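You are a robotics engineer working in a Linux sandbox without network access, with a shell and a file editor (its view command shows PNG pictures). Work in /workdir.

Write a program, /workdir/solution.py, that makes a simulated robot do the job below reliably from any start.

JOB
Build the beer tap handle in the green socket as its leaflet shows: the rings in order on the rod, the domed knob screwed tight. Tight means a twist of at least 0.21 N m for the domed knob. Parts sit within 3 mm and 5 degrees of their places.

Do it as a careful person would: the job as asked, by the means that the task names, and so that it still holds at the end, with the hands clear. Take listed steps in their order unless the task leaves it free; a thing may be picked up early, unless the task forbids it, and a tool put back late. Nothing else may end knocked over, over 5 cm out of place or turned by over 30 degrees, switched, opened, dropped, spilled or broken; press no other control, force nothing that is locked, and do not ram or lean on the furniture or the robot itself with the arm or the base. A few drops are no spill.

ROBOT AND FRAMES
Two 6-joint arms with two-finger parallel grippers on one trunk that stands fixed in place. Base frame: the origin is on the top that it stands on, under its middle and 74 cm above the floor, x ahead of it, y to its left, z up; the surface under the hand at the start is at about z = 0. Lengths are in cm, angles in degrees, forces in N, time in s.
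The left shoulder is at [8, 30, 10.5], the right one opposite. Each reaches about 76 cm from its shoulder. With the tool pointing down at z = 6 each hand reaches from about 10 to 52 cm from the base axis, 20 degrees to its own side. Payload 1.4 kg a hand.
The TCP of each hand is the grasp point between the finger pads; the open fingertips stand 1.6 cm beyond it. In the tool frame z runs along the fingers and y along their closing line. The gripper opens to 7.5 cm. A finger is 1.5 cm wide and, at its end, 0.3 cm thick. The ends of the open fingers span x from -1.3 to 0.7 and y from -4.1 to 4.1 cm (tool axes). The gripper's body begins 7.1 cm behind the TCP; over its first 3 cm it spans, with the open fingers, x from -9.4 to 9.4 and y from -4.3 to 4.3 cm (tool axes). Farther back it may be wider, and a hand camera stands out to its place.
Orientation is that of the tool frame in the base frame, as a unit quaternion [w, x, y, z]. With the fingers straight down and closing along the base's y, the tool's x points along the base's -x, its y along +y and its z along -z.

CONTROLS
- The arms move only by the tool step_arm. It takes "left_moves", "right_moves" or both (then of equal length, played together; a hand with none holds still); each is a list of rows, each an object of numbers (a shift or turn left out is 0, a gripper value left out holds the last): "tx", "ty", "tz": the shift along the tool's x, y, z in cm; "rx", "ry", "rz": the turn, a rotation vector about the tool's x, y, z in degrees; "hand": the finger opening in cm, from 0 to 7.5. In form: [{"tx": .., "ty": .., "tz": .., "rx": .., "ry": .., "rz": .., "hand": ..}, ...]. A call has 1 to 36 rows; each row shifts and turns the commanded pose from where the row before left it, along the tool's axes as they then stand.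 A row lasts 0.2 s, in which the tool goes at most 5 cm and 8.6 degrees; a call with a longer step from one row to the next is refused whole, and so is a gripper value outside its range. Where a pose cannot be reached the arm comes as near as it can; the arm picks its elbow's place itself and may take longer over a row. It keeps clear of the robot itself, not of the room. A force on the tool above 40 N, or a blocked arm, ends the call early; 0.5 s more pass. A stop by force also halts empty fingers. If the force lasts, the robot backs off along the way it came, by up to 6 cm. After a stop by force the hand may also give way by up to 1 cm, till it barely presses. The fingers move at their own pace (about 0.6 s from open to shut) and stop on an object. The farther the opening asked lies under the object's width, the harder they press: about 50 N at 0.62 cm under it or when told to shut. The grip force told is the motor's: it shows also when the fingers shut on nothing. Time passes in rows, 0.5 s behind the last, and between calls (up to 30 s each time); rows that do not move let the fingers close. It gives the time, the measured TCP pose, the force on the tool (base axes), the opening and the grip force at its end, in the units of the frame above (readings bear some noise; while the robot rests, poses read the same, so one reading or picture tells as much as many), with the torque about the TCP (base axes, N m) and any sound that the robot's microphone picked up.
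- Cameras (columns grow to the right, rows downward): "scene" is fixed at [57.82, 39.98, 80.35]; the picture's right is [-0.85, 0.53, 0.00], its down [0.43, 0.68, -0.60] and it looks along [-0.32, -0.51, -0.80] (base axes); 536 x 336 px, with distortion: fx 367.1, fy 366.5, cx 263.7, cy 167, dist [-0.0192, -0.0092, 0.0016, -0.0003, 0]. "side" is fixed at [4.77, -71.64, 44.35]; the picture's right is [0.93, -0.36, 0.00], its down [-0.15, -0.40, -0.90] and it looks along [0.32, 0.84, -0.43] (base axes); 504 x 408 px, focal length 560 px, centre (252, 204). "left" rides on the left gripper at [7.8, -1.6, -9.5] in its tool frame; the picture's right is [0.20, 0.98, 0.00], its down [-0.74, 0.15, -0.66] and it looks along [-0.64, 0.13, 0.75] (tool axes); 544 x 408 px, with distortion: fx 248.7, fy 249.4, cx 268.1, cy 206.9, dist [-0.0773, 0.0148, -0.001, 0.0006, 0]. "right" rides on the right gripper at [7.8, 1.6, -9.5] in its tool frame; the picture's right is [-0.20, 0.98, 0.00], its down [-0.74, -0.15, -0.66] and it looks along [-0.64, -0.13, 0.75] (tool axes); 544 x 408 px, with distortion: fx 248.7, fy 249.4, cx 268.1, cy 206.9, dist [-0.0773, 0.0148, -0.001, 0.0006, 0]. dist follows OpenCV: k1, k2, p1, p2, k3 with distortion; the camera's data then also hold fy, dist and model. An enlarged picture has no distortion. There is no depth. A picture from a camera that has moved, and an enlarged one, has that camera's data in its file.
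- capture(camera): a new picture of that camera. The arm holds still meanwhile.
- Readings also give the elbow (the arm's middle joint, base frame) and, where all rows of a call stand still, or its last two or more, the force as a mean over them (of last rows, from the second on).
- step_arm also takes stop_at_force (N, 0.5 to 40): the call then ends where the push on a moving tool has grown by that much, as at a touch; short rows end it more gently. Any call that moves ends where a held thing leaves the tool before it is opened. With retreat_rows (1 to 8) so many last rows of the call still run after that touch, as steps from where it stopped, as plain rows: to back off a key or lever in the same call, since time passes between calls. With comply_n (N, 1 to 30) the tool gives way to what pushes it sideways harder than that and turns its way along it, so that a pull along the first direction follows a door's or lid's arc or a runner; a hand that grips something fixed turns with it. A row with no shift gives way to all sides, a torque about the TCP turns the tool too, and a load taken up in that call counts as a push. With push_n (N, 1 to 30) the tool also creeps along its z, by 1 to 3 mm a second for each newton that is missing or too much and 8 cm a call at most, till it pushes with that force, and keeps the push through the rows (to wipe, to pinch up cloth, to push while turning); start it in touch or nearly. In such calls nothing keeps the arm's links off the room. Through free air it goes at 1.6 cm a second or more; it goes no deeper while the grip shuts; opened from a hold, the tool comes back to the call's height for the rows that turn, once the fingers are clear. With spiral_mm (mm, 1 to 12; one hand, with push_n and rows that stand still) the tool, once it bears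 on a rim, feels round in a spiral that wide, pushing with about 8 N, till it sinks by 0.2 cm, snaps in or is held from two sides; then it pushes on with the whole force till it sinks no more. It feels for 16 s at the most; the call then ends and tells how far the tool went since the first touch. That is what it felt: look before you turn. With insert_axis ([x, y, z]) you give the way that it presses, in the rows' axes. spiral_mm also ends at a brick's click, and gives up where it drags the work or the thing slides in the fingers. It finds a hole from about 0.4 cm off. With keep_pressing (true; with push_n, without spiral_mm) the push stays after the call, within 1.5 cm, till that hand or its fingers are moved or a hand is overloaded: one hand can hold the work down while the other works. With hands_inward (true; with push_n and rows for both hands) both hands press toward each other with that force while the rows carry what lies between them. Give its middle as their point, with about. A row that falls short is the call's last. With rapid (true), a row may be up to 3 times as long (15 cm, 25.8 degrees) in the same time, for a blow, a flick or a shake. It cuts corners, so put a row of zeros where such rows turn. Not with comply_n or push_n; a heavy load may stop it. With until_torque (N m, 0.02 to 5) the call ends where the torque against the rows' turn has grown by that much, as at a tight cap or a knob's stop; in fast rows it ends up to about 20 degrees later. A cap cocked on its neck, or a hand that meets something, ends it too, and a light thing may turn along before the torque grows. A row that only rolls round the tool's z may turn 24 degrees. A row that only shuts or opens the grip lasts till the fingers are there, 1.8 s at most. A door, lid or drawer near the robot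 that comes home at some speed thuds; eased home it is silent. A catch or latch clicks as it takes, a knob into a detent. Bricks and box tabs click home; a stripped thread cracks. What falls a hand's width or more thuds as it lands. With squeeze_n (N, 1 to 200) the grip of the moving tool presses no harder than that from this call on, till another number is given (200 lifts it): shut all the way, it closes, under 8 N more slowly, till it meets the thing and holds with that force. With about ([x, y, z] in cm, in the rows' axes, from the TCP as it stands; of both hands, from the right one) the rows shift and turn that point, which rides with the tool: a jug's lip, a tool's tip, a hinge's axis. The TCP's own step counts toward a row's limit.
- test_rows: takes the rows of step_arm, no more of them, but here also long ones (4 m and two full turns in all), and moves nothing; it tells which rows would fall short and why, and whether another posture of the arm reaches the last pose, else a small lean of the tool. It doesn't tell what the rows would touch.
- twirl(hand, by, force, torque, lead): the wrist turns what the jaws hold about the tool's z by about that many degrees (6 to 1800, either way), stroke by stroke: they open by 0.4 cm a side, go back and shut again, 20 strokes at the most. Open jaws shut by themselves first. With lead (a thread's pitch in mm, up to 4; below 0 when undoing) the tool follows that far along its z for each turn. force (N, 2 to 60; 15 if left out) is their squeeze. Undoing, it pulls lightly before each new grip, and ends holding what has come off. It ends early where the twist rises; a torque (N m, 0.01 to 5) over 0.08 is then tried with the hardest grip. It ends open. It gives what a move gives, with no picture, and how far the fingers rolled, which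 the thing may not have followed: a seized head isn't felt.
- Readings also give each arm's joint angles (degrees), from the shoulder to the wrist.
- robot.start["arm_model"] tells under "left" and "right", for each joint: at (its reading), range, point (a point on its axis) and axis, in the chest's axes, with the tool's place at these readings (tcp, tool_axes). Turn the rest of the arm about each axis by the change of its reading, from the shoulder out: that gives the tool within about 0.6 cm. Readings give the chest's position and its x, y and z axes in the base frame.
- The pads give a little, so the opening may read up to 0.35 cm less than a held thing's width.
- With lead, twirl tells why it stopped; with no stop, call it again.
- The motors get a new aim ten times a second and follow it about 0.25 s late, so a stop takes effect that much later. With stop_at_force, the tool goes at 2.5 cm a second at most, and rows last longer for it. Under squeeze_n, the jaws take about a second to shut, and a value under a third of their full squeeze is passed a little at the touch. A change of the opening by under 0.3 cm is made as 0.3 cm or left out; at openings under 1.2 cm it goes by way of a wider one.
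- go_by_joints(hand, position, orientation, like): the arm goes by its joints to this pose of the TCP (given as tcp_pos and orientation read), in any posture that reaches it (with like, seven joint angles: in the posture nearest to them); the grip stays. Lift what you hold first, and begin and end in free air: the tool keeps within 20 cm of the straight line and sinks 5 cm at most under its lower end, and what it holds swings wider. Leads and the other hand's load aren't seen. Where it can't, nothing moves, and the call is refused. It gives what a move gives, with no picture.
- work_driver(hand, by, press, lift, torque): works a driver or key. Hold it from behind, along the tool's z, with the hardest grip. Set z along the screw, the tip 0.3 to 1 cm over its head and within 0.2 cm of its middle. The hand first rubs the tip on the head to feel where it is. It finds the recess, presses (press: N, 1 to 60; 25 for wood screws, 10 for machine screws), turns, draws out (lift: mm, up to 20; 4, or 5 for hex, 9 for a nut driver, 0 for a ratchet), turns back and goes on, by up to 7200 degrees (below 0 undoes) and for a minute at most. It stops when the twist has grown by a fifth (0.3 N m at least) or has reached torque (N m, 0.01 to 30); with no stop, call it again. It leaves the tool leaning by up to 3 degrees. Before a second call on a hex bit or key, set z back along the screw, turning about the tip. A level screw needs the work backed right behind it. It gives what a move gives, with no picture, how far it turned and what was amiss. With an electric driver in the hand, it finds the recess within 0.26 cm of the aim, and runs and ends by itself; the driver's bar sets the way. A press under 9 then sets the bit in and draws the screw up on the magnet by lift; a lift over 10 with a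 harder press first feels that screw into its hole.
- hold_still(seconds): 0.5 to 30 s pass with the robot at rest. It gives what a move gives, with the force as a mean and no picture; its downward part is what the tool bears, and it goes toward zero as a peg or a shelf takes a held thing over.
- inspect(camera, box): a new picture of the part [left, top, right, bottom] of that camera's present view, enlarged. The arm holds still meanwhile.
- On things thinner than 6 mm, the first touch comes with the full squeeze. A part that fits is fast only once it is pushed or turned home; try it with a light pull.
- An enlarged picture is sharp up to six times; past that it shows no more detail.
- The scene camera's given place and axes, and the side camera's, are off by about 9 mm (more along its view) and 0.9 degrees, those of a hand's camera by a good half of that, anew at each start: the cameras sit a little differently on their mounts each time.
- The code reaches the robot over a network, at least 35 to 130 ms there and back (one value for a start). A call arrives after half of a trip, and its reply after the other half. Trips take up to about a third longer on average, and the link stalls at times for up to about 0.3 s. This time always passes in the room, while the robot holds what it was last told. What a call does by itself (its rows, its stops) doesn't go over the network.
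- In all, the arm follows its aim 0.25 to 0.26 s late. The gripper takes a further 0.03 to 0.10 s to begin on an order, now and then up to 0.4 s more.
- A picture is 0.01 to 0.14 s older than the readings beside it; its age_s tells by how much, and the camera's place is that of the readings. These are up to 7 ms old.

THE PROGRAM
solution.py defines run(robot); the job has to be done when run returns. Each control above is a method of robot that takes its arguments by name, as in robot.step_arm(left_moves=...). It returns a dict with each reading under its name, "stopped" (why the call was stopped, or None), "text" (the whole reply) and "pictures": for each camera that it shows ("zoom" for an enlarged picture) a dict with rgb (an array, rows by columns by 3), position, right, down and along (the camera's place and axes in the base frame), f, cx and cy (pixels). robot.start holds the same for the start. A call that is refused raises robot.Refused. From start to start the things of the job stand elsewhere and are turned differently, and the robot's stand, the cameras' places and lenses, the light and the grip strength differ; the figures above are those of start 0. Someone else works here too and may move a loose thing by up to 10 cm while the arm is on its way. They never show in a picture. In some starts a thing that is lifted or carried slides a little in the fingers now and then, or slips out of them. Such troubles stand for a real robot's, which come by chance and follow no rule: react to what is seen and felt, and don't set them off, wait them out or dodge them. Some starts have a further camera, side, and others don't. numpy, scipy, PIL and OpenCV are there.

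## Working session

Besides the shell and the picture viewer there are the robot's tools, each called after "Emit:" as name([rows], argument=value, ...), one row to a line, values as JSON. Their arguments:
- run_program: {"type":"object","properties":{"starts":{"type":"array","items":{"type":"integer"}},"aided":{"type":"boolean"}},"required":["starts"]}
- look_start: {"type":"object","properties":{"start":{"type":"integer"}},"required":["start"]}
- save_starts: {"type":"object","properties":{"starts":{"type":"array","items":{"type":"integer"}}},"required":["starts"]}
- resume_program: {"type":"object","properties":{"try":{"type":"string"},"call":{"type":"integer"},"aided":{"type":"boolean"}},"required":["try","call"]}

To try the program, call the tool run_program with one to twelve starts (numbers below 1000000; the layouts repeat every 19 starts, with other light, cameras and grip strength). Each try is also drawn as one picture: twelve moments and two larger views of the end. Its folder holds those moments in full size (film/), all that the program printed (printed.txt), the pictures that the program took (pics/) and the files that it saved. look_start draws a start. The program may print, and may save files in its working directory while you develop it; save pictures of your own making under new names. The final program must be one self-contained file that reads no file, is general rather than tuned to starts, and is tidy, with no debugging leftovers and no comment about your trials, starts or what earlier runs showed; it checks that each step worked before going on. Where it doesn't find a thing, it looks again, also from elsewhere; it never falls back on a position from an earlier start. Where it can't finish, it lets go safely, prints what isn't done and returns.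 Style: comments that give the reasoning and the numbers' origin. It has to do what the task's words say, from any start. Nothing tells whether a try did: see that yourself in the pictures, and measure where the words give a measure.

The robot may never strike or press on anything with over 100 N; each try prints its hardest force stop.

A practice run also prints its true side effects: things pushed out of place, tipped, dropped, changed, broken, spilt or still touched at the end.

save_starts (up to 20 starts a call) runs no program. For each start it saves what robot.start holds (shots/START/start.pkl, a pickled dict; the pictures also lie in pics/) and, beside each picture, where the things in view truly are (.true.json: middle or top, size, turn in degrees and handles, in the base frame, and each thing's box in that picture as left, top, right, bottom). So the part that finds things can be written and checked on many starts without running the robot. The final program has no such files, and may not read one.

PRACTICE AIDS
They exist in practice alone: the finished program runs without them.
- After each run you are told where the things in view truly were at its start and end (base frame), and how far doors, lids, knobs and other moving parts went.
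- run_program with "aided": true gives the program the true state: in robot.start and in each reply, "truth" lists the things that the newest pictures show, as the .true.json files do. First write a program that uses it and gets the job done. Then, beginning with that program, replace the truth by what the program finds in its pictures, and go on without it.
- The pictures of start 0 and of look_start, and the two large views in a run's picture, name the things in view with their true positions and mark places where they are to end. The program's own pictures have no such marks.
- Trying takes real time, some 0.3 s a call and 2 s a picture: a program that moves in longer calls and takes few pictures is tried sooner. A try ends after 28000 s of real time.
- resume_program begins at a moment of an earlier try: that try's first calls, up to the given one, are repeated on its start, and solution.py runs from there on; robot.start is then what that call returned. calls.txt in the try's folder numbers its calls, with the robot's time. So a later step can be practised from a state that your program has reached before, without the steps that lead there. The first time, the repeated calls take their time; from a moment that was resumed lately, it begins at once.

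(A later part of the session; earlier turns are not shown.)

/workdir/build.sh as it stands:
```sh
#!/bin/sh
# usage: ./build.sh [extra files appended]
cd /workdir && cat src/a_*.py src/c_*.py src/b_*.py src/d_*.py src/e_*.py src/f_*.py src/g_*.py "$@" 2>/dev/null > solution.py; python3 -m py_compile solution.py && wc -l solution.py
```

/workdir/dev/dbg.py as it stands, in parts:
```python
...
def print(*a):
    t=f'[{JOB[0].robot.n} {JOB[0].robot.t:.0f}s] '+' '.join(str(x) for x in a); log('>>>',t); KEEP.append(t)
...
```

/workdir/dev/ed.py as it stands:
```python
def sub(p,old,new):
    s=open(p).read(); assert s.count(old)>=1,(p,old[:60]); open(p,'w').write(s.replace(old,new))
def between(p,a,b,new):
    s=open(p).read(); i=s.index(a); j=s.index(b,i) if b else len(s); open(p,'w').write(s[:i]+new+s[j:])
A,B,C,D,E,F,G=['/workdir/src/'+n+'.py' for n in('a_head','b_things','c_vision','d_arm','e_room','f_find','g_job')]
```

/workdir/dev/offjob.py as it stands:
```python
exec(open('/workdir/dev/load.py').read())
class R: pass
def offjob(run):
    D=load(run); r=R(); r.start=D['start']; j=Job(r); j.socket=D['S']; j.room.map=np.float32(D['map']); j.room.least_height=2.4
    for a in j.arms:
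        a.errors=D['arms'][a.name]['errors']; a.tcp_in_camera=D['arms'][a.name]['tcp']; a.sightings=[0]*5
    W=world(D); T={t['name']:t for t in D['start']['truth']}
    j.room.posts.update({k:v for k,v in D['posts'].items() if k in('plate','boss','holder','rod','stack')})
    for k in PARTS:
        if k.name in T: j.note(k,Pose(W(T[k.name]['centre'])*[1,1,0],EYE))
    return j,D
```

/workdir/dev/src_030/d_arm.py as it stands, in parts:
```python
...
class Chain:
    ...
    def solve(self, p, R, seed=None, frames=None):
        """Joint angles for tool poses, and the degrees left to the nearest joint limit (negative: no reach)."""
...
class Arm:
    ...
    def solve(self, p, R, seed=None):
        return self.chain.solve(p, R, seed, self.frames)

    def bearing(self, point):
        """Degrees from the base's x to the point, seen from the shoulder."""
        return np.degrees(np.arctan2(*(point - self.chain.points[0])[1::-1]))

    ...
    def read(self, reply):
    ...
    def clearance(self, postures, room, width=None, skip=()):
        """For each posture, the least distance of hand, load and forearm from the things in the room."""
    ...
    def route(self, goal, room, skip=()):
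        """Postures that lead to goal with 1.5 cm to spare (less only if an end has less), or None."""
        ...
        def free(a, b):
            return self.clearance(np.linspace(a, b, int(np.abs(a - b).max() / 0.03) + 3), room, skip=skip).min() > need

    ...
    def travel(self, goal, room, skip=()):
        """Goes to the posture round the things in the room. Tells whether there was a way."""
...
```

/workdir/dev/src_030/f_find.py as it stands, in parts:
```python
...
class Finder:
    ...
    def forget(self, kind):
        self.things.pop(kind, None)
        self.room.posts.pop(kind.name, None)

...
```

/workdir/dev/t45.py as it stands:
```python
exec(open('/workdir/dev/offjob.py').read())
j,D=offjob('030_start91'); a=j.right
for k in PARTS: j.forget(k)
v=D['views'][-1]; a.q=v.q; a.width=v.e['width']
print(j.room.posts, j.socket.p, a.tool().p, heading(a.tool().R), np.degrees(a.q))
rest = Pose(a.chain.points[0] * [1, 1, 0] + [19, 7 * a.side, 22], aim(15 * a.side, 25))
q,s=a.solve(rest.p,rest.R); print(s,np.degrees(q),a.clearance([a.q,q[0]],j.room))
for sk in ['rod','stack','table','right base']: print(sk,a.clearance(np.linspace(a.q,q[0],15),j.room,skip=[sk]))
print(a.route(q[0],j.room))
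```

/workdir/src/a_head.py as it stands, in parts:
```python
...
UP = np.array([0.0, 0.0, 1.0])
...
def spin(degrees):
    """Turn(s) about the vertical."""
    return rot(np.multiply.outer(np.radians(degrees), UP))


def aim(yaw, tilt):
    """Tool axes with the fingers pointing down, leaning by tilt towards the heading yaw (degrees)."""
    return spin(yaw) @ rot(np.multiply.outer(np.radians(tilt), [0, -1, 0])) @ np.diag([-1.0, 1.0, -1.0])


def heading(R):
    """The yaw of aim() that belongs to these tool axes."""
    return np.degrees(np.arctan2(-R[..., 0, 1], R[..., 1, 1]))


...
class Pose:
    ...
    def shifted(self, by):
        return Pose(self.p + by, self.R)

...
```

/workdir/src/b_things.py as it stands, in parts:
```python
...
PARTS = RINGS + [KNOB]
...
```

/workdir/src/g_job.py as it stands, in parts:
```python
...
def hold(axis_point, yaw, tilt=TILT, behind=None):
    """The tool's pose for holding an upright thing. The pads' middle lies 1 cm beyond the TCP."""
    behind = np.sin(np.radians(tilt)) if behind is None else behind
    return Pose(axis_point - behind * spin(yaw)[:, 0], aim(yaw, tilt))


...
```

```bash
cd /workdir && cat > /tmp/e2.py <<'EOF'
exec(open('/workdir/dev/ed.py').read())
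between(D,"        random = np.random.default_rng(0)\n        for attempt in range(200):","    def travel(",'''        random, exits = np.random.default_rng(0), ([], [])            # postures that each end has a free way to
        for attempt in range(200):       # up and over, ever higher and wider, and at times drawn in towards the shoulder
            via = p + random.normal(0, min(attempt / 10, 6), (2, 3))
            via += (self.chain.points[0] - via) * random.uniform(0, 0.4, (2, 1)) * (attempt % 3 == 2)
            via[:, 2] = random.uniform(np.minimum(p[:, 2], 23 - attempt / 50), np.minimum(p[:, 2] + 4 + attempt, 25))
            yaws = heading(R) + random.normal(0, attempt / 8, 2)
            via, slack = self.solve(via, R if attempt % 2 else aim(yaws, 28))
            for end in (0, 1):
                if slack[end] > 3 and free(ends[end], via[end]):
                    exits[end].append(via[end])
                    for other in exits[1 - end][-6:]:
                        if free(via[end], other):
                            return [ends[0], *[via[end], other][::1 - 2 * end], ends[1]]
        return None

''')
EOF
python3 /tmp/e2.py && cat >> dev/t45.py <<'EOF'
import itertools
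# stress: from many end postures beside the finished handle to rest
rng=np.random.default_rng(1); n=ok=0; t=time.time()
for run in ['030_start91','030_start77','030_start79','030_start80','030_start94','030_start96']:
    j,D=offjob(run); a=j.right
    for k in PARTS: j.forget(k)
    a.width=4.8
    for yaw in range(-90,91,15):
        P=hold(j.socket.p+18.2*UP,yaw+a.bearing(j.socket.p)); P=P.shifted(0.7*UP-5.5*spin(heading(P.R))[:,0])
        q,s=a.solve(P.p,P.R)
        if s[0]<1 or a.clearance(q,j.room)[0]<.3: continue
        a.q=q[0]; rest = Pose(a.chain.points[0] * [1, 1, 0] + [19, 7 * a.side, 22], aim(15 * a.side, 25))
        w=a.route(a.solve(rest.p,rest.R)[0][0],j.room); n+=1; ok+=w is not None
        if w is None: print(run,yaw,s,a.clearance(q,j.room))
print(n,ok,time.time()-t)
EOF
python3 dev/t45.py
```

```text
{'right base': (np.float64(6.02), np.float64(-30.01), 6, 14), 'left base': (np.float64(6.02), np.float64(29.99), 6, 14), 'column': (np.float64(0.019999999999999574), np.float64(-0.010000000000001563), 6, 60), 'plate': (np.float64(37.6263249168966), np.float64(-19.564727861525554), 5.4, 1.1), 'boss': (np.float64(37.6263249168966), np.float64(-19.564727861525554), 2.0, 2.36), 'holder': (np.float64(43.465407282276686), np.float64(-31.334750906656943), 3.2, 1.97), 'rod': (np.float64(37.6263249168966), np.float64(-19.564727861525554), 0.6, 17.4), 'stack': (np.float64(37.6263249168966), np.float64(-19.564727861525554), 2.1, 19.5)} [ 37.63 -19.56  -0.  ] [ 33.48 -15.22  18.72] -48.78800401612225 [ 31.85   8.22  80.96  87.19 113.94  79.57]
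[8.19] [[-18.37 -22.35 100.88  79.81  90.79  -3.69]] [2.63 6.81]
rod [ 2.63  0.96  0.13 -0.07  1.04  2.56  4.19  5.83  7.47  9.07  9.45  8.43  7.63  7.08  6.81]
stack [ 4.47  2.94  1.94  2.    3.06  4.53  6.1   7.71  9.35 10.62  9.45  8.43  7.63  7.08  6.81]
table [ 2.63  0.96  0.13 -0.07  1.04  2.56  4.19  5.83  7.47  9.07  9.45  8.43  7.63  7.08  6.81]
right base [ 2.63  0.96  0.13 -0.07  1.04  2.56  4.19  5.83  7.47  9.07  9.45  8.43  7.63  7.08  6.81]
[array([0.56, 0.14, 1.41, 1.52, 1.99, 1.39]), array([ 0.56, -0.22,  1.73,  1.44,  2.01,  0.99]), array([-0.14, -0.36,  1.74,  1.38,  1.81,  0.4 ]), array([-0.32, -0.39,  1.76,  1.39,  1.58, -0.06])]
53 53 3.2074549198150635
```

```bash
cd /workdir && ./build.sh dev/dbg.py && rm -rf dev/src_032 && cp -r src dev/src_032
```

```text
1727 solution.py
```

Emit:
run_program(starts=[97,98,99,100,101,102,103,104,105,106,107,108], aided=true)

```text
start 97: the program ran to its end; ended at 689 s after 551 calls; force stops 0; side effects: none; picture: runs/032_start97/film.png
truly, at the start (base frame, cm): core rod middle [38.0, -22.0, 8.6], turned -70.0 degrees; brown foot ring middle [20.4, -12.1, 1.1], turned 127.0 degrees; pale ring middle [28.6, -25.6, 0.8], turned 122.0 degrees; red cone ring middle [35.9, 11.0, 1.2], turned 153.0 degrees; black ring middle [20.7, -20.1, 0.8], turned 113.0 degrees; label barrel middle [41.9, -6.7, 1.5], turned -32.0 degrees; oak shoulder ring middle [18.9, 1.1, 0.8], turned -123.0 degrees; domed knob middle [31.2, 3.0, 1.6], turned -37.0 degrees; wide green sleeve middle [36.5, 24.0, 3.8], turned 90.0 degrees; red sleeve middle [29.5, 33.0, 3.8], turned 90.0 degrees; black thumb nut middle [32.5, 46.0, 12.5], turned -90.0 degrees; clamp washer middle [32.5, 46.0, 10.7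], turned 90.0 degrees; worn sleeve middle [32.5, 46.0, 6.2], turned 90.0 degrees; leaflet middle [56.9, 46.0, 13.3], turned -90.0 degrees; pale slat middle [16.9, -45.5, 2.3], turned 0.0 degrees; handle peg middle [34.0, -58.3, 3.2], turned -90.0 degrees
truly, at the end (base frame, cm): core rod middle [32.5, -10.0, 9.2], turned -33.0 degrees; brown foot ring middle [32.5, -10.0, 5.1], turned 144.0 degrees; pale ring middle [32.5, -10.0, 7.0], turned 156.0 degrees; red cone ring middle [32.5, -10.0, 9.0], turned 133.0 degrees; black ring middle [32.5, -10.0, 10.9], turned 144.0 degrees; label barrel middle [32.5, -10.0, 13.2], turned 6.0 degrees; oak shoulder ring middle [32.5, -10.0, 15.5], turned -160.0 degrees; domed knob middle [32.5, -10.0, 17.9], turned -61.0 degrees; black thumb nut middle [32.5, 46.0, 12.5], turned -90.0 degrees; clamp washer middle [32.5, 46.0, 10.7], turned 90.0 degrees; red sleeve middle [29.5, 33.0, 3.8], turned 90.0 degrees; worn sleeve middle [32.5, 46.0, 6.2], turned 90.0 degrees; pale slat middle [16.9, -45.5, 2.3], turned 0.0 degrees; pale slat middle [16.9, -49.8, 2.3], turned 0.0 degrees; wide green sleeve middle [36.5, 24.0, 3.8], turned 90.0 degrees; pale slat middle [16.9, -54.0, 2.3], turned 0.0 degrees
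[546 682s] The knob is tight: 0.39 N m, where 0.21 are asked.
[550 686s] The tap handle is built. cpu 15

start 98: the program ran to its end; ended at 697 s after 549 calls; force stops 0; side effects: none; picture: runs/032_start98/film.png
truly, at the start (base frame, cm): core rod middle [43.6, -28.4, 8.6], turned -72.0 degrees; brown foot ring middle [36.5, 10.4, 1.1], turned 117.0 degrees; pale ring middle [48.1, -27.7, 0.8], turned 58.0 degrees; red cone ring middle [23.7, -15.5, 1.2], turned -166.0 degrees; black ring middle [27.8, -30.9, 0.8], turned -57.0 degrees; label barrel middle [30.5, -20.0, 1.5], turned 6.0 degrees; oak shoulder ring middle [40.3, -40.8, 0.8], turned 4.0 degrees; domed knob middle [47.8, -14.3, 1.6], turned -174.0 degrees; red sleeve middle [34.5, 28.0, 3.8], turned 90.0 degrees; black thumb nut middle [37.5, 41.0, 12.5], turned -90.0 degrees; clamp washer middle [37.5, 41.0, 10.7], turned 90.0 degrees; worn sleeve middle [37.5, 41.0, 6.2], turned 90.0 degrees; wide green sleeve middle [41.5, 19.0, 3.8], turned 90.0 degrees; leaflet middle [61.9, 41.0, 13.3], turned -90.0 degrees; pale slat middle [21.9, -50.6, 2.3], turned 0.0 degrees; leaflet middle [62.9, -6.6, 13.3], turned -89.0 degrees
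truly, at the end (base frame, cm): core rod middle [37.5, -15.0, 9.2], turned -33.0 degrees; brown foot ring middle [37.5, -15.0, 5.1], turned 92.0 degrees; pale ring middle [37.5, -15.0, 7.0], turned 89.0 degrees; red cone ring middle [37.5, -15.0, 9.0], turned 172.0 degrees; black ring middle [37.5, -15.0, 10.9], turned -16.0 degrees; label barrel middle [37.5, -15.0, 13.2], turned -5.0 degrees; oak shoulder ring middle [37.5, -15.0, 15.5], turned 40.0 degrees; domed knob middle [37.5, -15.0, 17.9], turned -164.0 degrees; black thumb nut middle [37.5, 41.0, 12.5], turned -90.0 degrees; clamp washer middle [37.5, 41.0, 10.7], turned 90.0 degrees; worn sleeve middle [37.5, 41.0, 6.2], turned 90.0 degrees; red sleeve middle [34.5, 28.0, 3.8], turned 90.0 degrees; pale slat middle [21.9, -50.6, 2.3], turned 0.0 degrees; pale slat middle [21.9, -54.8, 2.3], turned 0.0 degrees; pale slat middle [21.9, -59.0, 2.3], turned 0.0 degrees; wide green sleeve middle [41.5, 19.0, 3.8], turned 90.0 degrees
[544 691s] The knob is tight: 0.40 N m, where 0.21 are asked.
[548 695s] The tap handle is built. cpu 15

start 99: the program ran to its end; ended at 96 s after 84 calls; force stops 0; side effects: none; picture: runs/032_start99/film.png
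truly, at the start (base frame, cm): core rod middle [33.0, -22.0, 8.6], turned -70.0 degrees; brown foot ring middle [17.2, -3.1, 1.1], turned 104.0 degrees; pale ring middle [19.0, -9.9, 0.8], turned -135.0 degrees; red cone ring middle [22.3, 4.7, 1.2], turned 149.0 degrees; black ring middle [32.7, 3.7, 0.8], turned -31.0 degrees; label barrel middle [36.1, -14.0, 1.5], turned 113.0 degrees; oak shoulder ring middle [27.2, -28.9, 0.8], turned -64.0 degrees; domed knob middle [19.0, 14.4, 1.6], turned -26.0 degrees; wide green sleeve middle [31.5, 24.0, 3.8], turned 90.0 degrees; red sleeve middle [24.5, 33.0, 3.8], turned 90.0 degrees; black thumb nut middle [27.5, 46.0, 12.5], turned -90.0 degrees; clamp washer middle [27.5, 46.0, 10.7], turned 90.0 degrees; leaflet middle [51.9, 46.0, 13.3], turned -90.0 degrees; worn sleeve middle [27.5, 46.0, 6.2], turned 90.0 degrees; leaflet middle [52.1, -11.0, 13.3], turned -89.0 degrees; pale slat middle [11.9, -45.6, 2.3], turned 0.0 degrees
truly, at the end (base frame, cm): core rod middle [33.0, -22.0, 8.6], turned -70.0 degrees; brown foot ring middle [17.2, -3.1, 1.1], turned 104.0 degrees; pale ring middle [19.0, -9.9, 0.8], turned -135.0 degrees; red cone ring middle [22.3, 4.7, 1.2], turned 149.0 degrees; black ring middle [32.7, 3.7, 0.8], turned -31.0 degrees; label barrel middle [36.1, -14.0, 1.5], turned 113.0 degrees; oak shoulder ring middle [27.2, -28.9, 0.8], turned -64.0 degrees; domed knob middle [19.0, 14.4, 1.6], turned -26.0 degrees; black thumb nut middle [27.5, 46.0, 12.5], turned -90.0 degrees; clamp washer middle [27.5, 46.0, 10.7], turned 90.0 degrees; red sleeve middle [24.5, 33.0, 3.8], turned 90.0 degrees; worn sleeve middle [27.5, 46.0, 6.2], turned 90.0 degrees; wide green sleeve middle [31.5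, 24.0, 3.8], turned 90.0 degrees; pale slat middle [11.9, -45.6, 2.3], turned 0.0 degrees; pale slat middle [11.9, -49.8, 2.3], turned 0.0 degrees; handle peg middle [29.0, -58.3, 3.2], turned -90.0 degrees
[79 86s] Giving up: the rod was not seen in its holder. Not done: core rod, brown foot ring, pale ring, red cone ring, black ring, label barrel, oak shoulder ring, domed knob. cpu 12

start 100: the program ran to its end; ended at 792 s after 619 calls; force stops 0; side effects: none; picture: runs/032_start100/film.png
truly, at the start (base frame, cm): core rod middle [43.0, -26.8, 8.6], turned -74.0 degrees; brown foot ring middle [14.1, -23.7, 1.1], turned -120.0 degrees; pale ring middle [39.8, -34.9, 0.8], turned 119.0 degrees; red cone ring middle [47.6, -2.6, 1.2], turned 55.0 degrees; black ring middle [22.0, -20.2, 0.8], turned -109.0 degrees; label barrel middle [32.0, 0.5, 1.5], turned 171.0 degrees; oak shoulder ring middle [48.3, -29.1, 0.8], turned -97.0 degrees; domed knob middle [47.3, -17.3, 1.6], turned -35.0 degrees; red sleeve middle [34.5, 28.0, 3.8], turned 90.0 degrees; black thumb nut middle [37.5, 41.0, 12.5], turned -90.0 degrees; clamp washer middle [37.5, 41.0, 10.7], turned 90.0 degrees; worn sleeve middle [37.5, 41.0, 6.2], turned 90.0 degrees; wide green sleeve middle [41.5, 19.0, 3.8], turned 90.0 degrees; leaflet middle [61.9, 41.0, 13.3], turned -90.0 degrees; leaflet middle [62.4, -17.5, 13.3], turned -90.0 degrees; pale slat middle [21.9, -50.6, 2.3], turned 0.0 degrees
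truly, at the end (base frame, cm): core rod middle [37.5, -15.0, 9.2], turned -33.0 degrees; brown foot ring middle [37.5, -15.0, 5.1], turned -86.0 degrees; pale ring middle [37.6, -15.0, 7.0], turned 161.0 degrees; red cone ring middle [37.5, -15.0, 9.0], turned 68.0 degrees; black ring middle [37.5, -15.0, 10.9], turned -92.0 degrees; label barrel middle [37.5, -15.0, 13.2], turned 143.0 degrees; oak shoulder ring middle [37.4, -15.0, 15.5], turned -63.0 degrees; domed knob middle [37.5, -15.0, 17.9], turned -65.0 degrees; black thumb nut middle [37.5, 41.0, 12.5], turned -90.0 degrees; clamp washer middle [37.5, 41.0, 10.7], turned 90.0 degrees; worn sleeve middle [37.5, 41.0, 6.2], turned 90.0 degrees; red sleeve middle [34.5, 28.0, 3.8], turned 90.0 degrees; pale slat middle [21.9, -50.6, 2.3], turned 0.0 degrees; pale slat middle [21.9, -54.8, 2.3], turned 0.0 degrees; wide green sleeve middle [41.5, 19.0, 3.8], turned 90.0 degrees; pale slat middle [21.9, -59.0, 2.3], turned 0.0 degrees
[614 785s] The knob is tight: 0.36 N m, where 0.21 are asked.
[618 789s] The tap handle is built. cpu 25

start 101: the program ran to its end; ended at 755 s after 585 calls; force stops 0; side effects: none; picture: runs/032_start101/film.png
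truly, at the start (base frame, cm): core rod middle [38.0, -22.0, 8.6], turned -70.0 degrees; brown foot ring middle [26.1, 5.8, 1.1], turned -169.0 degrees; pale ring middle [26.7, -28.9, 0.8], turned -130.0 degrees; red cone ring middle [40.0, 6.0, 1.2], turned -96.0 degrees; black ring middle [13.8, -23.0, 0.8], turned -142.0 degrees; label barrel middle [26.6, 13.2, 1.5], turned -22.0 degrees; oak shoulder ring middle [38.8, -3.6, 0.8], turned -115.0 degrees; domed knob middle [18.1, -10.3, 1.6], turned 63.0 degrees; wide green sleeve middle [36.5, 24.0, 3.8], turned 90.0 degrees; red sleeve middle [29.5, 33.0, 3.8], turned 90.0 degrees; black thumb nut middle [32.5, 46.0, 12.5], turned -90.0 degrees; clamp washer middle [32.5, 46.0, 10.7], turned 90.0 degrees; worn sleeve middle [32.5, 46.0, 6.2], turned 90.0 degrees; leaflet middle [57.3, -14.2, 13.3], turned -88.0 degrees; leaflet middle [56.9, 46.0, 13.3], turned -90.0 degrees; pale slat middle [16.9, -45.5, 2.3], turned 0.0 degrees
truly, at the end (base frame, cm): core rod middle [32.5, -10.0, 9.2], turned -33.0 degrees; brown foot ring middle [32.5, -10.0, 5.1], turned 162.0 degrees; pale ring middle [32.5, -10.0, 7.0], turned -72.0 degrees; red cone ring middle [32.5, -10.0, 9.0], turned -109.0 degrees; black ring middle [32.5, -10.0, 10.9], turned -62.0 degrees; label barrel middle [32.5, -10.0, 13.2], turned -54.0 degrees; oak shoulder ring middle [32.5, -10.0, 15.5], turned -110.0 degrees; domed knob middle [32.5, -10.0, 17.9], turned 46.0 degrees; black thumb nut middle [32.5, 46.0, 12.5], turned -90.0 degrees; clamp washer middle [32.5, 46.0, 10.7], turned 90.0 degrees; red sleeve middle [29.5, 33.0, 3.8], turned 90.0 degrees; worn sleeve middle [32.5, 46.0, 6.2], turned 90.0 degrees; pale slat middle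 [16.9, -45.5, 2.3], turned 0.0 degrees; wide green sleeve middle [36.5, 24.0, 3.8], turned 90.0 degrees; pale slat middle [16.9, -49.8, 2.3], turned 0.0 degrees; pale slat middle [16.9, -54.0, 2.3], turned 0.0 degrees
[580 749s] The knob is tight: 0.41 N m, where 0.21 are asked.
[584 752s] The tap handle is built. cpu 19

start 102: the program ran to its end; ended at 696 s after 539 calls; force stops 0; side effects: none; picture: runs/032_start102/film.png
truly, at the start (base frame, cm): core rod middle [33.0, -27.0, 8.6], turned -70.0 degrees; brown foot ring middle [37.2, -20.9, 1.1], turned -54.0 degrees; pale ring middle [15.4, -16.3, 0.8], turned -11.0 degrees; red cone ring middle [26.8, -1.0, 1.2], turned -152.0 degrees; black ring middle [36.6, -13.7, 0.8], turned 67.0 degrees; label barrel middle [29.3, -37.4, 1.5], turned -164.0 degrees; oak shoulder ring middle [16.6, -9.4, 0.8], turned 98.0 degrees; domed knob middle [24.8, 11.5, 1.6], turned -158.0 degrees; wide green sleeve middle [31.5, 19.0, 3.8], turned 90.0 degrees; leaflet middle [51.9, 41.0, 13.3], turned -90.0 degrees; black thumb nut middle [27.5, 41.0, 12.5], turned -90.0 degrees; clamp washer middle [27.5, 41.0, 10.7], turned 90.0 degrees; red sleeve middle [24.5, 28.0, 3.8], turned 90.0 degrees; worn sleeve middle [27.5, 41.0, 6.2], turned 90.0 degrees; leaflet middle [52.4, -16.0, 13.3], turned -88.0 degrees; pale slat middle [11.9, -50.6, 2.3], turned 0.0 degrees
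truly, at the end (base frame, cm): core rod middle [27.5, -15.0, 9.2], turned -33.0 degrees; brown foot ring middle [27.5, -15.0, 5.1], turned -67.0 degrees; pale ring middle [27.5, -15.0, 7.0], turned -73.0 degrees; red cone ring middle [27.5, -15.0, 9.0], turned -173.0 degrees; black ring middle [27.5, -15.1, 10.9], turned 114.0 degrees; label barrel middle [27.5, -15.0, 13.2], turned -116.0 degrees; oak shoulder ring middle [27.5, -15.0, 15.5], turned 79.0 degrees; domed knob middle [27.5, -15.0, 17.9], turned 170.0 degrees; black thumb nut middle [27.5, 41.0, 12.5], turned -90.0 degrees; clamp washer middle [27.5, 41.0, 10.7], turned 90.0 degrees; worn sleeve middle [27.5, 41.0, 6.2], turned 90.0 degrees; red sleeve middle [24.5, 28.0, 3.8], turned 90.0 degrees; wide green sleeve middle [31.5, 19.0, 3.8], turned 90.0 degrees; pale slat middle [11.9, -50.6, 2.3], turned 0.0 degrees; pale slat middle [11.9, -54.8, 2.3], turned 0.0 degrees; handle peg middle [29.0, -63.3, 3.2], turned -90.0 degrees
[534 689s] The knob is tight: 0.39 N m, where 0.21 are asked.
[538 692s] The tap handle is built. cpu 16

start 103: the program ran to its end; ended at 324 s after 220 calls; force stops 0; side effects: none; picture: runs/032_start103/film.png
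truly, at the start (base frame, cm): core rod middle [38.0, -22.0, 8.6], turned -70.0 degrees; brown foot ring middle [30.5, -19.9, 1.1], turned -110.0 degrees; pale ring middle [17.2, -18.9, 0.8], turned 57.0 degrees; red cone ring middle [48.1, 12.4, 1.2], turned 92.0 degrees; black ring middle [28.3, -30.2, 0.8], turned -145.0 degrees; label barrel middle [17.9, 3.9, 1.5], turned -54.0 degrees; oak shoulder ring middle [17.0, -9.3, 0.8], turned 127.0 degrees; domed knob middle [32.2, 7.3, 1.6], turned 6.0 degrees; wide green sleeve middle [36.5, 24.0, 3.8], turned 90.0 degrees; red sleeve middle [29.5, 33.0, 3.8], turned 90.0 degrees; clamp washer middle [32.5, 46.0, 10.7], turned 90.0 degrees; black thumb nut middle [32.5, 46.0, 12.5], turned -90.0 degrees; worn sleeve middle [32.5, 46.0, 6.2], turned 90.0 degrees; leaflet middle [55.9, -15.7, 13.3], turned -93.0 degrees; leaflet middle [56.9, 46.0, 13.3], turned -90.0 degrees; pale slat middle [16.9, -45.5, 2.3], turned 0.0 degrees
truly, at the end (base frame, cm): core rod middle [44.2, -22.3, 6.0], turned -68.0 degrees; brown foot ring middle [30.5, -19.9, 1.1], turned -110.0 degrees; pale ring middle [17.2, -18.9, 0.8], turned 57.0 degrees; red cone ring middle [48.1, 12.4, 1.2], turned 92.0 degrees; black ring middle [28.3, -30.2, 0.8], turned -145.0 degrees; label barrel middle [17.9, 3.9, 1.5], turned -54.0 degrees; oak shoulder ring middle [17.0, -9.3, 0.8], turned 127.0 degrees; domed knob middle [32.2, 7.3, 1.6], turned 6.0 degrees; black thumb nut middle [32.5, 46.0, 12.5], turned -90.0 degrees; clamp washer middle [32.5, 46.0, 10.7], turned 90.0 degrees; red sleeve middle [29.5, 33.0, 3.8], turned 90.0 degrees; worn sleeve middle [32.5, 46.0, 6.2], turned 90.0 degrees; pale slat middle [16.9, -45.5, 2.3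], turned 0.0 degrees; pale slat middle [16.9, -49.8, 2.3], turned 0.0 degrees; wide green sleeve middle [36.5, 24.0, 3.8], turned 90.0 degrees; pale slat middle [16.9, -54.0, 2.3], turned 0.0 degrees
[103 119s] Trouble with the core rod: the right arm stopped short: stopped in row 9 (right hand): the held thing left the tool; the commanded pose is now the measured one.
[126 155s] Trouble with the core rod: the rod was not seen in its holder.
[147 192s] Trouble with the core rod: the rod was not seen in its holder.
[167 228s] Trouble with the core rod: the rod was not seen in its holder.
[187 268s] Trouble with the core rod: the rod was not seen in its holder.
[207 300s] Trouble with the core rod: the rod was not seen in its holder.
[215 317s] Giving up: the core rod did not get to its place in 6 tries. Not done: core rod, brown foot ring, pale ring, red cone ring, black ring, label barrel, oak shoulder ring, domed knob. cpu 39

start 104: the program ran to its end; ended at 719 s after 559 calls; force stops 0; side effects: none; picture: runs/032_start104/film.png
truly, at the start (base frame, cm): core rod middle [43.1, -32.4, 8.6], turned -74.0 degrees; brown foot ring middle [41.3, 0.5, 1.1], turned 164.0 degrees; pale ring middle [25.7, -10.6, 0.8], turned -23.0 degrees; red cone ring middle [47.0, -16.4, 1.2], turned 137.0 degrees; black ring middle [36.0, -10.3, 0.8], turned 143.0 degrees; label barrel middle [31.5, 8.9, 1.5], turned -112.0 degrees; oak shoulder ring middle [46.6, -24.7, 0.8], turned 102.0 degrees; domed knob middle [42.8, -5.2, 1.6], turned -148.0 degrees; black thumb nut middle [37.5, 36.0, 12.5], turned -90.0 degrees; clamp washer middle [37.5, 36.0, 10.7], turned 90.0 degrees; worn sleeve middle [37.5, 36.0, 6.2], turned 90.0 degrees; red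 sleeve middle [34.5, 23.0, 3.8], turned 90.0 degrees; wide green sleeve middle [41.5, 14.0, 3.8], turned 90.0 degrees; leaflet middle [61.9, 36.0, 13.3], turned -90.0 degrees; leaflet middle [61.9, -20.0, 13.3], turned -90.0 degrees; pale slat middle [21.9, -55.6, 2.3], turned 0.0 degrees
truly, at the end (base frame, cm): core rod middle [37.5, -20.0, 9.2], turned -33.0 degrees; brown foot ring middle [37.5, -20.0, 5.1], turned 80.0 degrees; pale ring middle [37.5, -20.0, 7.0], turned -51.0 degrees; red cone ring middle [37.5, -19.9, 9.0], turned 155.0 degrees; black ring middle [37.5, -20.0, 10.9], turned 78.0 degrees; label barrel middle [37.5, -20.0, 13.2], turned -150.0 degrees; oak shoulder ring middle [37.5, -20.0, 15.5], turned 88.0 degrees; domed knob middle [37.5, -20.0, 17.9], turned -170.0 degrees; black thumb nut middle [37.5, 36.0, 12.5], turned -90.0 degrees; clamp washer middle [37.5, 36.0, 10.7], turned 90.0 degrees; worn sleeve middle [37.5, 36.0, 6.2], turned 90.0 degrees; red sleeve middle [34.5, 23.0, 3.8], turned 90.0 degrees; pale slat middle [21.9, -55.6, 2.3], turned 0.0 degrees; pale slat middle [21.9, -59.8, 2.3], turned 0.0 degrees; pale slat middle [21.9, -64.0, 2.3], turned 0.0 degrees; wide green sleeve middle [41.5, 14.0, 3.8], turned 90.0 degrees
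[554 713s] The knob is tight: 0.39 N m, where 0.21 are asked.
[558 717s] The tap handle is built. cpu 18

start 105: the program ran to its end; ended at 726 s after 562 calls; force stops 0; side effects: none; picture: runs/032_start105/film.png
truly, at the start (base frame, cm): core rod middle [43.0, -17.0, 8.6], turned -70.0 degrees; brown foot ring middle [31.4, -12.8, 1.1], turned 75.0 degrees; pale ring middle [23.0, -25.6, 0.8], turned 41.0 degrees; red cone ring middle [23.8, 5.4, 1.2], turned -137.0 degrees; black ring middle [30.7, -30.7, 0.8], turned -123.0 degrees; label barrel middle [36.4, 5.7, 1.5], turned -54.0 degrees; oak shoulder ring middle [32.1, -23.2, 0.8], turned -88.0 degrees; domed knob middle [24.1, -9.7, 1.6], turned 137.0 degrees; wide green sleeve middle [41.5, 29.0, 3.8], turned 90.0 degrees; red sleeve middle [34.5, 38.0, 3.8], turned 90.0 degrees; black thumb nut middle [37.5, 51.0, 12.5], turned -90.0 degrees; clamp washer middle [37.5, 51.0, 10.7], turned 90.0 degrees; worn sleeve middle [37.5, 51.0, 6.2], turned 90.0 degrees; pale slat middle [21.9, -40.6, 2.3], turned 0.0 degrees; handle peg middle [39.0, -53.3, 3.2], turned -90.0 degrees; pale slat middle [21.9, -44.8, 2.3], turned 0.0 degrees
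truly, at the end (base frame, cm): core rod middle [37.5, -5.0, 9.2], turned -33.0 degrees; brown foot ring middle [37.5, -5.0, 5.1], turned 82.0 degrees; pale ring middle [37.5, -5.0, 7.0], turned 92.0 degrees; red cone ring middle [37.5, -5.0, 9.0], turned -166.0 degrees; black ring middle [37.5, -5.0, 10.9], turned -86.0 degrees; label barrel middle [37.5, -5.0, 13.2], turned -66.0 degrees; oak shoulder ring middle [37.5, -5.0, 15.5], turned -83.0 degrees; domed knob middle [37.5, -5.0, 17.9], turned 121.0 degrees; pale slat middle [21.9, -40.6, 2.3], turned 0.0 degrees; red sleeve middle [34.5, 38.0, 3.8], turned 90.0 degrees; black thumb nut middle [37.5, 51.0, 12.5], turned -90.0 degrees; pale slat middle [21.9, -44.8, 2.3], turned 0.0 degrees; clamp washer middle [37.5, 51.0, 10.7], turned 90.0 degrees; pale slat middle [21.9, -49.0, 2.3], turned 0.0 degrees; worn sleeve middle [37.5, 51.0, 6.2], turned 90.0 degrees; wide green sleeve middle [41.5, 29.0, 3.8], turned 90.0 degrees
[557 718s] The knob is tight: 0.35 N m, where 0.21 are asked.
[561 722s] The tap handle is built. cpu 15

start 106: the program ran to its end; ended at 821 s after 628 calls; force stops 0; side effects: none; picture: runs/032_start106/film.png
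truly, at the start (base frame, cm): core rod middle [38.0, -17.0, 8.6], turned -70.0 degrees; brown foot ring middle [34.4, 5.7, 1.1], turned 85.0 degrees; pale ring middle [40.2, 13.0, 0.8], turned 18.0 degrees; red cone ring middle [28.6, 11.4, 1.2], turned 144.0 degrees; black ring middle [42.3, -29.3, 0.8], turned -78.0 degrees; label barrel middle [18.1, -1.0, 1.5], turned -57.0 degrees; oak shoulder ring middle [41.5, -5.8, 0.8], turned -30.0 degrees; domed knob middle [28.1, 19.3, 1.6], turned 59.0 degrees; wide green sleeve middle [36.5, 29.0, 3.8], turned 90.0 degrees; red sleeve middle [29.5, 38.0, 3.8], turned 90.0 degrees; worn sleeve middle [32.5, 51.0, 6.2], turned 90.0 degrees; handle peg middle [34.0, -53.2, 3.2], turned -90.0 degrees; pale slat middle [16.9, -40.5, 2.4], turned 0.0 degrees; leaflet middle [56.9, 51.0, 13.3], turned -90.0 degrees; pale slat middle [16.9, -44.7, 2.3], turned 0.0 degrees; leaflet middle [56.9, -5.0, 13.3], turned -90.0 degrees
truly, at the end (base frame, cm): core rod middle [32.5, -5.0, 9.2], turned -33.0 degrees; brown foot ring middle [32.5, -5.0, 5.1], turned -4.0 degrees; pale ring middle [32.5, -5.0, 7.0], turned -71.0 degrees; red cone ring middle [32.5, -5.0, 9.0], turned 44.0 degrees; black ring middle [32.5, -5.0, 10.9], turned -118.0 degrees; label barrel middle [32.5, -5.0, 13.2], turned -166.0 degrees; oak shoulder ring middle [32.4, -5.0, 15.5], turned -121.0 degrees; domed knob middle [32.5, -5.0, 17.9], turned 27.0 degrees; pale slat middle [16.9, -40.5, 2.7], turned 0.0 degrees; wide green sleeve middle [36.5, 29.0, 3.8], turned 90.0 degrees; pale slat middle [16.9, -44.7, 2.3], turned 0.0 degrees; pale slat middle [16.9, -48.9, 2.3], turned 0.0 degrees; handle peg middle [34.0, -53.2, 3.2], turned -90.0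 degrees; pale slat middle [16.9, -53.1, 2.3], turned 0.0 degrees; red slat middle [16.9, -57.3, 2.3], turned 0.0 degrees; handle peg middle [34.0, -58.7, 3.2], turned -90.0 degrees
[333 365s] Trouble with the oak shoulder ring: the right arm stopped short: stopped in row 5 (right hand): the held thing left the tool; the commanded pose is now the measured one.
[623 814s] The knob is tight: 0.42 N m, where 0.21 are asked.
[627 818s] The tap handle is built. cpu 22

start 107: the program ran to its end; ended at 709 s after 550 calls; force stops 0; side effects: none; picture: runs/032_start107/film.png
truly, at the start (base frame, cm): core rod middle [43.0, -22.0, 8.6], turned -70.0 degrees; brown foot ring middle [19.6, -9.1, 1.1], turned 11.0 degrees; pale ring middle [46.7, -13.4, 0.8], turned -100.0 degrees; red cone ring middle [41.2, 10.6, 1.2], turned 143.0 degrees; black ring middle [39.9, 2.8, 0.8], turned -153.0 degrees; label barrel middle [32.6, 2.2, 1.5], turned 73.0 degrees; oak shoulder ring middle [27.4, -32.2, 0.8], turned 83.0 degrees; domed knob middle [24.0, 4.8, 1.6], turned 89.0 degrees; wide green sleeve middle [41.5, 24.0, 3.8], turned 90.0 degrees; red sleeve middle [34.5, 33.0, 3.8], turned 90.0 degrees; black thumb nut middle [37.5, 46.0, 12.5], turned -90.0 degrees; clamp washer middle [37.5, 46.0, 10.7], turned 90.0 degrees; worn sleeve middle [37.5, 46.0, 6.2], turned 90.0 degrees; pale slat middle [21.9, -45.5, 2.3], turned 0.0 degrees; leaflet middle [61.9, 46.0, 13.3], turned -90.0 degrees; pale slat middle [21.9, -49.8, 2.3], turned 0.0 degrees
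truly, at the end (base frame, cm): core rod middle [37.5, -10.0, 9.2], turned -33.0 degrees; brown foot ring middle [37.5, -10.0, 5.1], turned -16.0 degrees; pale ring middle [37.5, -10.0, 7.0], turned -88.0 degrees; red cone ring middle [37.5, -10.0, 9.0], turned 125.0 degrees; black ring middle [37.5, -10.0, 10.9], turned -159.0 degrees; label barrel middle [37.5, -10.0, 13.2], turned 45.0 degrees; oak shoulder ring middle [37.5, -10.0, 15.5], turned 133.0 degrees; domed knob middle [37.5, -10.0, 17.9], turned 52.0 degrees; black thumb nut middle [37.5, 46.0, 12.5], turned -90.0 degrees; clamp washer middle [37.5, 46.0, 10.7], turned 90.0 degrees; red sleeve middle [34.5, 33.0, 3.8], turned 90.0 degrees; worn sleeve middle [37.5, 46.0, 6.2], turned 90.0 degrees; pale slat middle [21.9, -45.5, 2.3], turned 0.0 degrees; pale slat middle [21.9, -49.8, 2.3], turned 0.0 degrees; pale slat middle [21.9, -54.0, 2.3], turned 0.0 degrees; wide green sleeve middle [41.5, 24.0, 3.8], turned 90.0 degrees
[545 702s] The knob is tight: 0.36 N m, where 0.21 are asked.
[549 706s] The tap handle is built. cpu 16

start 108: the program ran to its end; ended at 755 s after 579 calls; force stops 0; side effects: none; picture: runs/032_start108/film.png
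truly, at the start (base frame, cm): core rod middle [43.0, -17.0, 8.6], turned -70.0 degrees; brown foot ring middle [46.0, -9.2, 1.1], turned 33.0 degrees; pale ring middle [25.7, -3.9, 0.8], turned 168.0 degrees; red cone ring middle [37.1, 11.4, 1.2], turned -139.0 degrees; black ring middle [26.0, -18.3, 0.8], turned 151.0 degrees; label barrel middle [18.3, 2.5, 1.5], turned -26.0 degrees; oak shoulder ring middle [35.5, -15.4, 0.8], turned 121.0 degrees; domed knob middle [27.1, 11.5, 1.6], turned 28.0 degrees; wide green sleeve middle [41.5, 29.0, 3.8], turned 90.0 degrees; red sleeve middle [34.5, 38.0, 3.8], turned 90.0 degrees; worn sleeve middle [37.5, 51.0, 6.2], turned 90.0 degrees; pale slat middle [21.9, -40.6, 2.3], turned 0.0 degrees; handle peg middle [39.0, -53.3, 3.2], turned -90.0 degrees; pale slat middle [21.9, -44.8, 2.3], turned 0.0 degrees; pale slat middle [21.9, -49.0, 2.3], turned 0.0 degrees; handle peg middle [39.0, -58.8, 3.2], turned -90.0 degrees
truly, at the end (base frame, cm): core rod middle [37.5, -5.0, 9.2], turned -33.0 degrees; brown foot ring middle [37.5, -5.0, 5.1], turned 59.0 degrees; pale ring middle [37.5, -5.0, 7.0], turned 148.0 degrees; red cone ring middle [37.5, -5.0, 9.0], turned -158.0 degrees; black ring middle [37.4, -5.0, 10.9], turned 157.0 degrees; label barrel middle [37.5, -5.0, 13.2], turned -62.0 degrees; oak shoulder ring middle [37.5, -5.0, 15.5], turned 138.0 degrees; domed knob middle [37.5, -5.0, 17.9], turned -6.0 degrees; red sleeve middle [34.5, 38.0, 3.8], turned 90.0 degrees; pale slat middle [21.9, -40.6, 2.3], turned 0.0 degrees; pale slat middle [21.9, -44.8, 2.3], turned 0.0 degrees; worn sleeve middle [37.5, 51.0, 6.2], turned 90.0 degrees; pale slat middle [21.9, -49.0, 2.3], turned 0.0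 degrees; wide green sleeve middle [41.5, 29.0, 3.8], turned 90.0 degrees; pale slat middle [21.9, -53.2, 2.3], turned 0.0 degrees; handle peg middle [39.0, -53.3, 3.2], turned -90.0 degrees
[574 747s] The knob is tight: 0.36 N m, where 0.21 are asked.
[578 751s] The tap handle is built. cpu 18
```

```bash
cd /workdir && cat runs/032_start99/trace.txt | tail -32; echo; sed -n '/take_rod/,$p' runs/032_start103/trace.txt | head -30; cat dev/show.py; grep -n -B6 -A6 "Trouble" runs/032_start106/trace.txt
```

```text
[38 v16 l] socket  0.95 lean 0.3 yaw 1 at [ 0.31  0.23 -0.05]
[41 v18 l] socket  0.83 lean 0.2 yaw 0 at [ 0.07 -0.06  0.28]
[44 v20 l] socket  0.87 lean 0.3 yaw -0 at [-0.06  0.19  0.  ]
[45 46s] -- chart
[45 46s] -- find_rod
[45 46s] -- search   15
[49 v23 r] holder  0.16 lean 0.0 yaw 38 at [-5.81 14.38 -0.03]
[49 v23 r] recognise red c 0.91 lean 0.1 yaw -0 odd 0.3 at [-5.21 14.79 -0.17] err [ 0.04  0.11 -0.17] t0
[50 v24 r] holder  0.12 lean 0.0 yaw 56 at [-9.78 21.56  0.06]
[50 v24 r] recognise domed 0.94 lean 0.0 yaw 0 odd 0.0 at [-8.52 24.51 -0.18] err [ 0.06  0.13 -0.18] t0
[51 v25 r] holder  0.19 lean 0.0 yaw 52 at [ 4.02 12.42  0.  ]
[51 v25 r] recognise black 0.91 lean 0.0 yaw 0 odd 0.0 at [ 5.29 13.74 -0.15] err [ 0.14  0.02 -0.2 ] t0
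[52 v26 r] holder  0.18 lean 0.0 yaw 28 at [-11.24   5.75  -0.1 ]
[52 v26 r] recognise brown 0.96 lean 0.0 yaw -0 odd 0.1 at [-10.35   6.89  -0.17] err [-0.03  0.02 -0.17] t0
[53 v27 r] holder  0.16 lean 0.0 yaw 84 at [ -2.72 -18.04   0.  ]
[53 v27 r] recognise oak s 0.81 lean 0.0 yaw 0 odd 0.1 at [ -0.39 -18.94   0.02] err [-0.15 -0.04  0.02] t0
[54 v28 r] holder  0.16 lean 0.0 yaw 55 at [-9.2  -0.3   0.07]
[54 v28 r] recognise pale  0.88 lean 0.1 yaw -0 odd 0.0 at [-8.59  0.05  0.04] err [-0.09 -0.03  0.04] t0
[55 v29 r] holder  0.18 lean 0.0 yaw 83 at [ 18.9  -19.09  -0.03]
[56 v30 r] holder  0.49 lean 0.0 yaw 0 at [  5.84 -12.06  -0.05]
[57 v31 r] holder  0.19 lean 0.0 yaw 10 at [ 5.77 -4.56  0.06]
[57 v31 r] recognise label 0.79 lean 0.1 yaw -0 odd 0.2 at [ 8.47 -4.02  0.09] err [-0.14 -0.05  0.09] t0
[58 v32 r] holder  0.25 lean 0.0 yaw 0 at [-20.57  29.17  -0.04]
[59 v33 r] holder  0.31 lean 0.0 yaw 0 at [-0.08  1.42  0.22]
[62 v35 r] holder  0.19 lean 0.0 yaw 40 at [13.6  -2.38  0.05]
[65 v37 r] holder  0.35 lean 0.0 yaw 0 at [ 0.89 -3.17 -0.08]
[66 v38 r] holder  0.73 lean 0.0 yaw 0 at [  5.61 -12.1   -0.18]
[71 v41 r] rod  0.46 lean 1.5 yaw -0 at [  5.57 -12.     1.07] err [-0.16 -0.04 -0.13] t0 yawerr -20.2
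[75 v43 r] rod  0.43 lean 0.4 yaw 0 at [  5.46 -12.07   1.29] err [-0.11 -0.06  0.09] t0 yawerr -20.2
[79 v45 r] rod  0.50 lean 0.0 yaw 0 at [  5.47 -12.1    1.24] err [-0.06 -0.12  0.04] t0 yawerr -20.2
>>> [79 86s] Giving up: the rod was not seen in its holder. Not done: core rod, brown foot ring, pale ring, red cone ring, black ring, label barrel, oak shoulder ring, domed knob.
[79 86s] -- recover

[96 106s] -- take_rod
[99 v60 r] rod near  0.85 lean 0.1 yaw 0 at [  5.65 -11.91   0.36] err [-0.1  -0.04 -0.04] t0 yawerr -21.2
[102 116s] -- raise_rod
STOP 103 stopped in row 9 (right hand): the held thing left the tool; the commanded pose is now the measured one
>>> [103 119s] Trouble with the core rod: the right arm stopped short: stopped in row 9 (right hand): the held thing left the tool; the commanded pose is now the measured one.
[103 119s] -- recover
[110 v61 r] rod near  0.24 lean 1.2 yaw -0 at [-0.18  0.18  1.18] err [-12.23  12.1    3.38] t60 yawerr -23.2
[112 v62 r] rod near  0.31 lean 1.3 yaw -0 at [-0.12  0.01  0.72] err [-12.18  11.93   2.92] t60 yawerr -23.2
[114 v63 r] rod near  0.22 lean 2.5 yaw -0 at [-0.09 -0.23  1.11] err [-12.34  11.66   3.3 ] t60 yawerr -23.2
[114 136s] -- take_rod
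[114 136s] -- find_rod
[114 136s] -- search   15
[118 v65 r] rod  0.32 lean 14.0 yaw -1 at [  5.77 -11.77   1.01] err [-7.48 -0.93  2.19] t60 yawerr -23.9
[122 v67 r] rod  0.30 lean 16.3 yaw -1 at [  5.89 -11.79   0.99] err [-7.39 -1.32  2.09] t60 yawerr -24.3
[126 v69 r] rod  0.29 lean 16.1 yaw -1 at [  5.81 -11.76   0.94] err [-7.43 -1.3   2.05] t60 yawerr -24.2
>>> [126 155s] Trouble with the core rod: the rod was not seen in its holder.
[126 155s] -- recover
[131 v70 r] rod near  0.18 lean 2.5 yaw 0 at [-0.04 -0.37  0.66] err [-12.16  11.39   2.85] t60 yawerr -23.1
[133 v71 r] rod near  0.27 lean 1.4 yaw 0 at [-0.05  0.32  0.52] err [-12.12  12.54   2.71] t60 yawerr -23.1
[135 v72 r] rod near  0.16 lean 1.4 yaw -0 at [0.15 0.29 1.12] err [-11.66  12.5    3.31] t60 yawerr -23.2
[135 173s] -- take_rod
[135 173s] -- find_rod
[135 173s] -- search   15
[139 v74 r] rod  0.27 lean 14.8 yaw 0 at [  6.09 -12.09   1.04] err [-5.55 -1.89  2.2 ] t60 yawerr -22.9
[143 v76 r] rod  0.31 lean 12.2 yaw -1 at [  5.92 -11.82   0.95] err [-7.23 -0.75  2.18] t60 yawerr -23.8
[147 v78 r] rod  0.30 lean 11.8 yaw -1 at [  5.9  -11.83   1.03] err [-7.19 -0.76  2.27] t60 yawerr -23.7
>>> [147 192s] Trouble with the core rod: the rod was not seen in its holder.
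[147 192s] -- recover
[153 v79 r] rod near  0.18 lean 1.1 yaw -0 at [-0.23 -0.05  0.93] err [-12.05  11.91   3.13] t60 yawerr -23.2
[155 v80 r] rod near  0.33 lean 2.3 yaw -0 at [ 0.06 -0.16  1.16] err [-12.09  11.65   3.35] t60 yawerr -23.2
# usage: show.py run:view ... ; draws fits
import sys
exec(open('/workdir/dev/load.py').read())
ims=[]; cache={}
for a in sys.argv[1:]:
    run,i=a.split(':'); run=run.replace('_','_start')
    D=cache.setdefault(run,None) or load(run); cache[run]=D
    v=D['views'][int(i)]; im=np.uint8(np.clip(255*(v.rgb/255.)**0.65,0,255))
    for f in v.e.get('fits',[]): im=draw(v,f[2],im)
    cv2.putText(im,a,(4,16),0,.55,(255,255,0),1)
    ims.append(cv2.resize(im,(544,408)))
while len(ims)%3: ims.append(0*ims[0])
im=np.vstack([np.hstack(ims[i:i+3]) for i in range(0,len(ims),3)])
cv2.imwrite('/workdir/pics/a.png',im[...,::-1])
110-[315 v76 r] sits label 0.81 lean 0.5 yaw -0 at [-0.03 -0.04 11.66] err [-0.04 -0.05 -0.04] t0
111-[315 342s] -- search   12
112-[319 v77 r] recognise oak s 0.81 lean 0.0 yaw 0 odd 0.0 at [ 9.01 -0.67 -0.1 ] err [-0.   -0.04 -0.1 ] t0
113-[319 350s] -- pick right oak shoulder ring -24 25
114-   sink 0.74 of 0.50..1.80 F[0.3 0.8 5.7]
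115-STOP 333 stopped in row 5 (right hand): the held thing left the tool; the commanded pose is now the measured one
116:>>> [333 365s] Trouble with the oak shoulder ring: the right arm stopped short: stopped in row 5 (right hand): the held thing left the tool; the commanded pose is now the measured one.
117-[333 365s] -- recover
118-[341 v78 r] sits oak s 0.23 lean 0.1 yaw -0 at [-0.09 -0.04 14.37] err [-8.71  1.1  14.37] t0
119-[343 v79 r] sits oak s 0.37 lean 0.0 yaw 0 at [-0.05 -0.02 15.66] err [-8.67  1.11 15.66] t0
120-[343 379s] -- search   12
121-[352 v86 r] recognise oak s 0.69 lean 0.0 yaw 0 odd 0.0 at [ 8.51 -1.3   0.05] err [-0.11 -0.16  0.05] t0
122-[355 v89 r] recognise oak s 0.73 lean 0.0 yaw -0 odd 0.0 at [ 8.52 -1.29  0.06] err [-0.1  -0.15  0.06] t0
```

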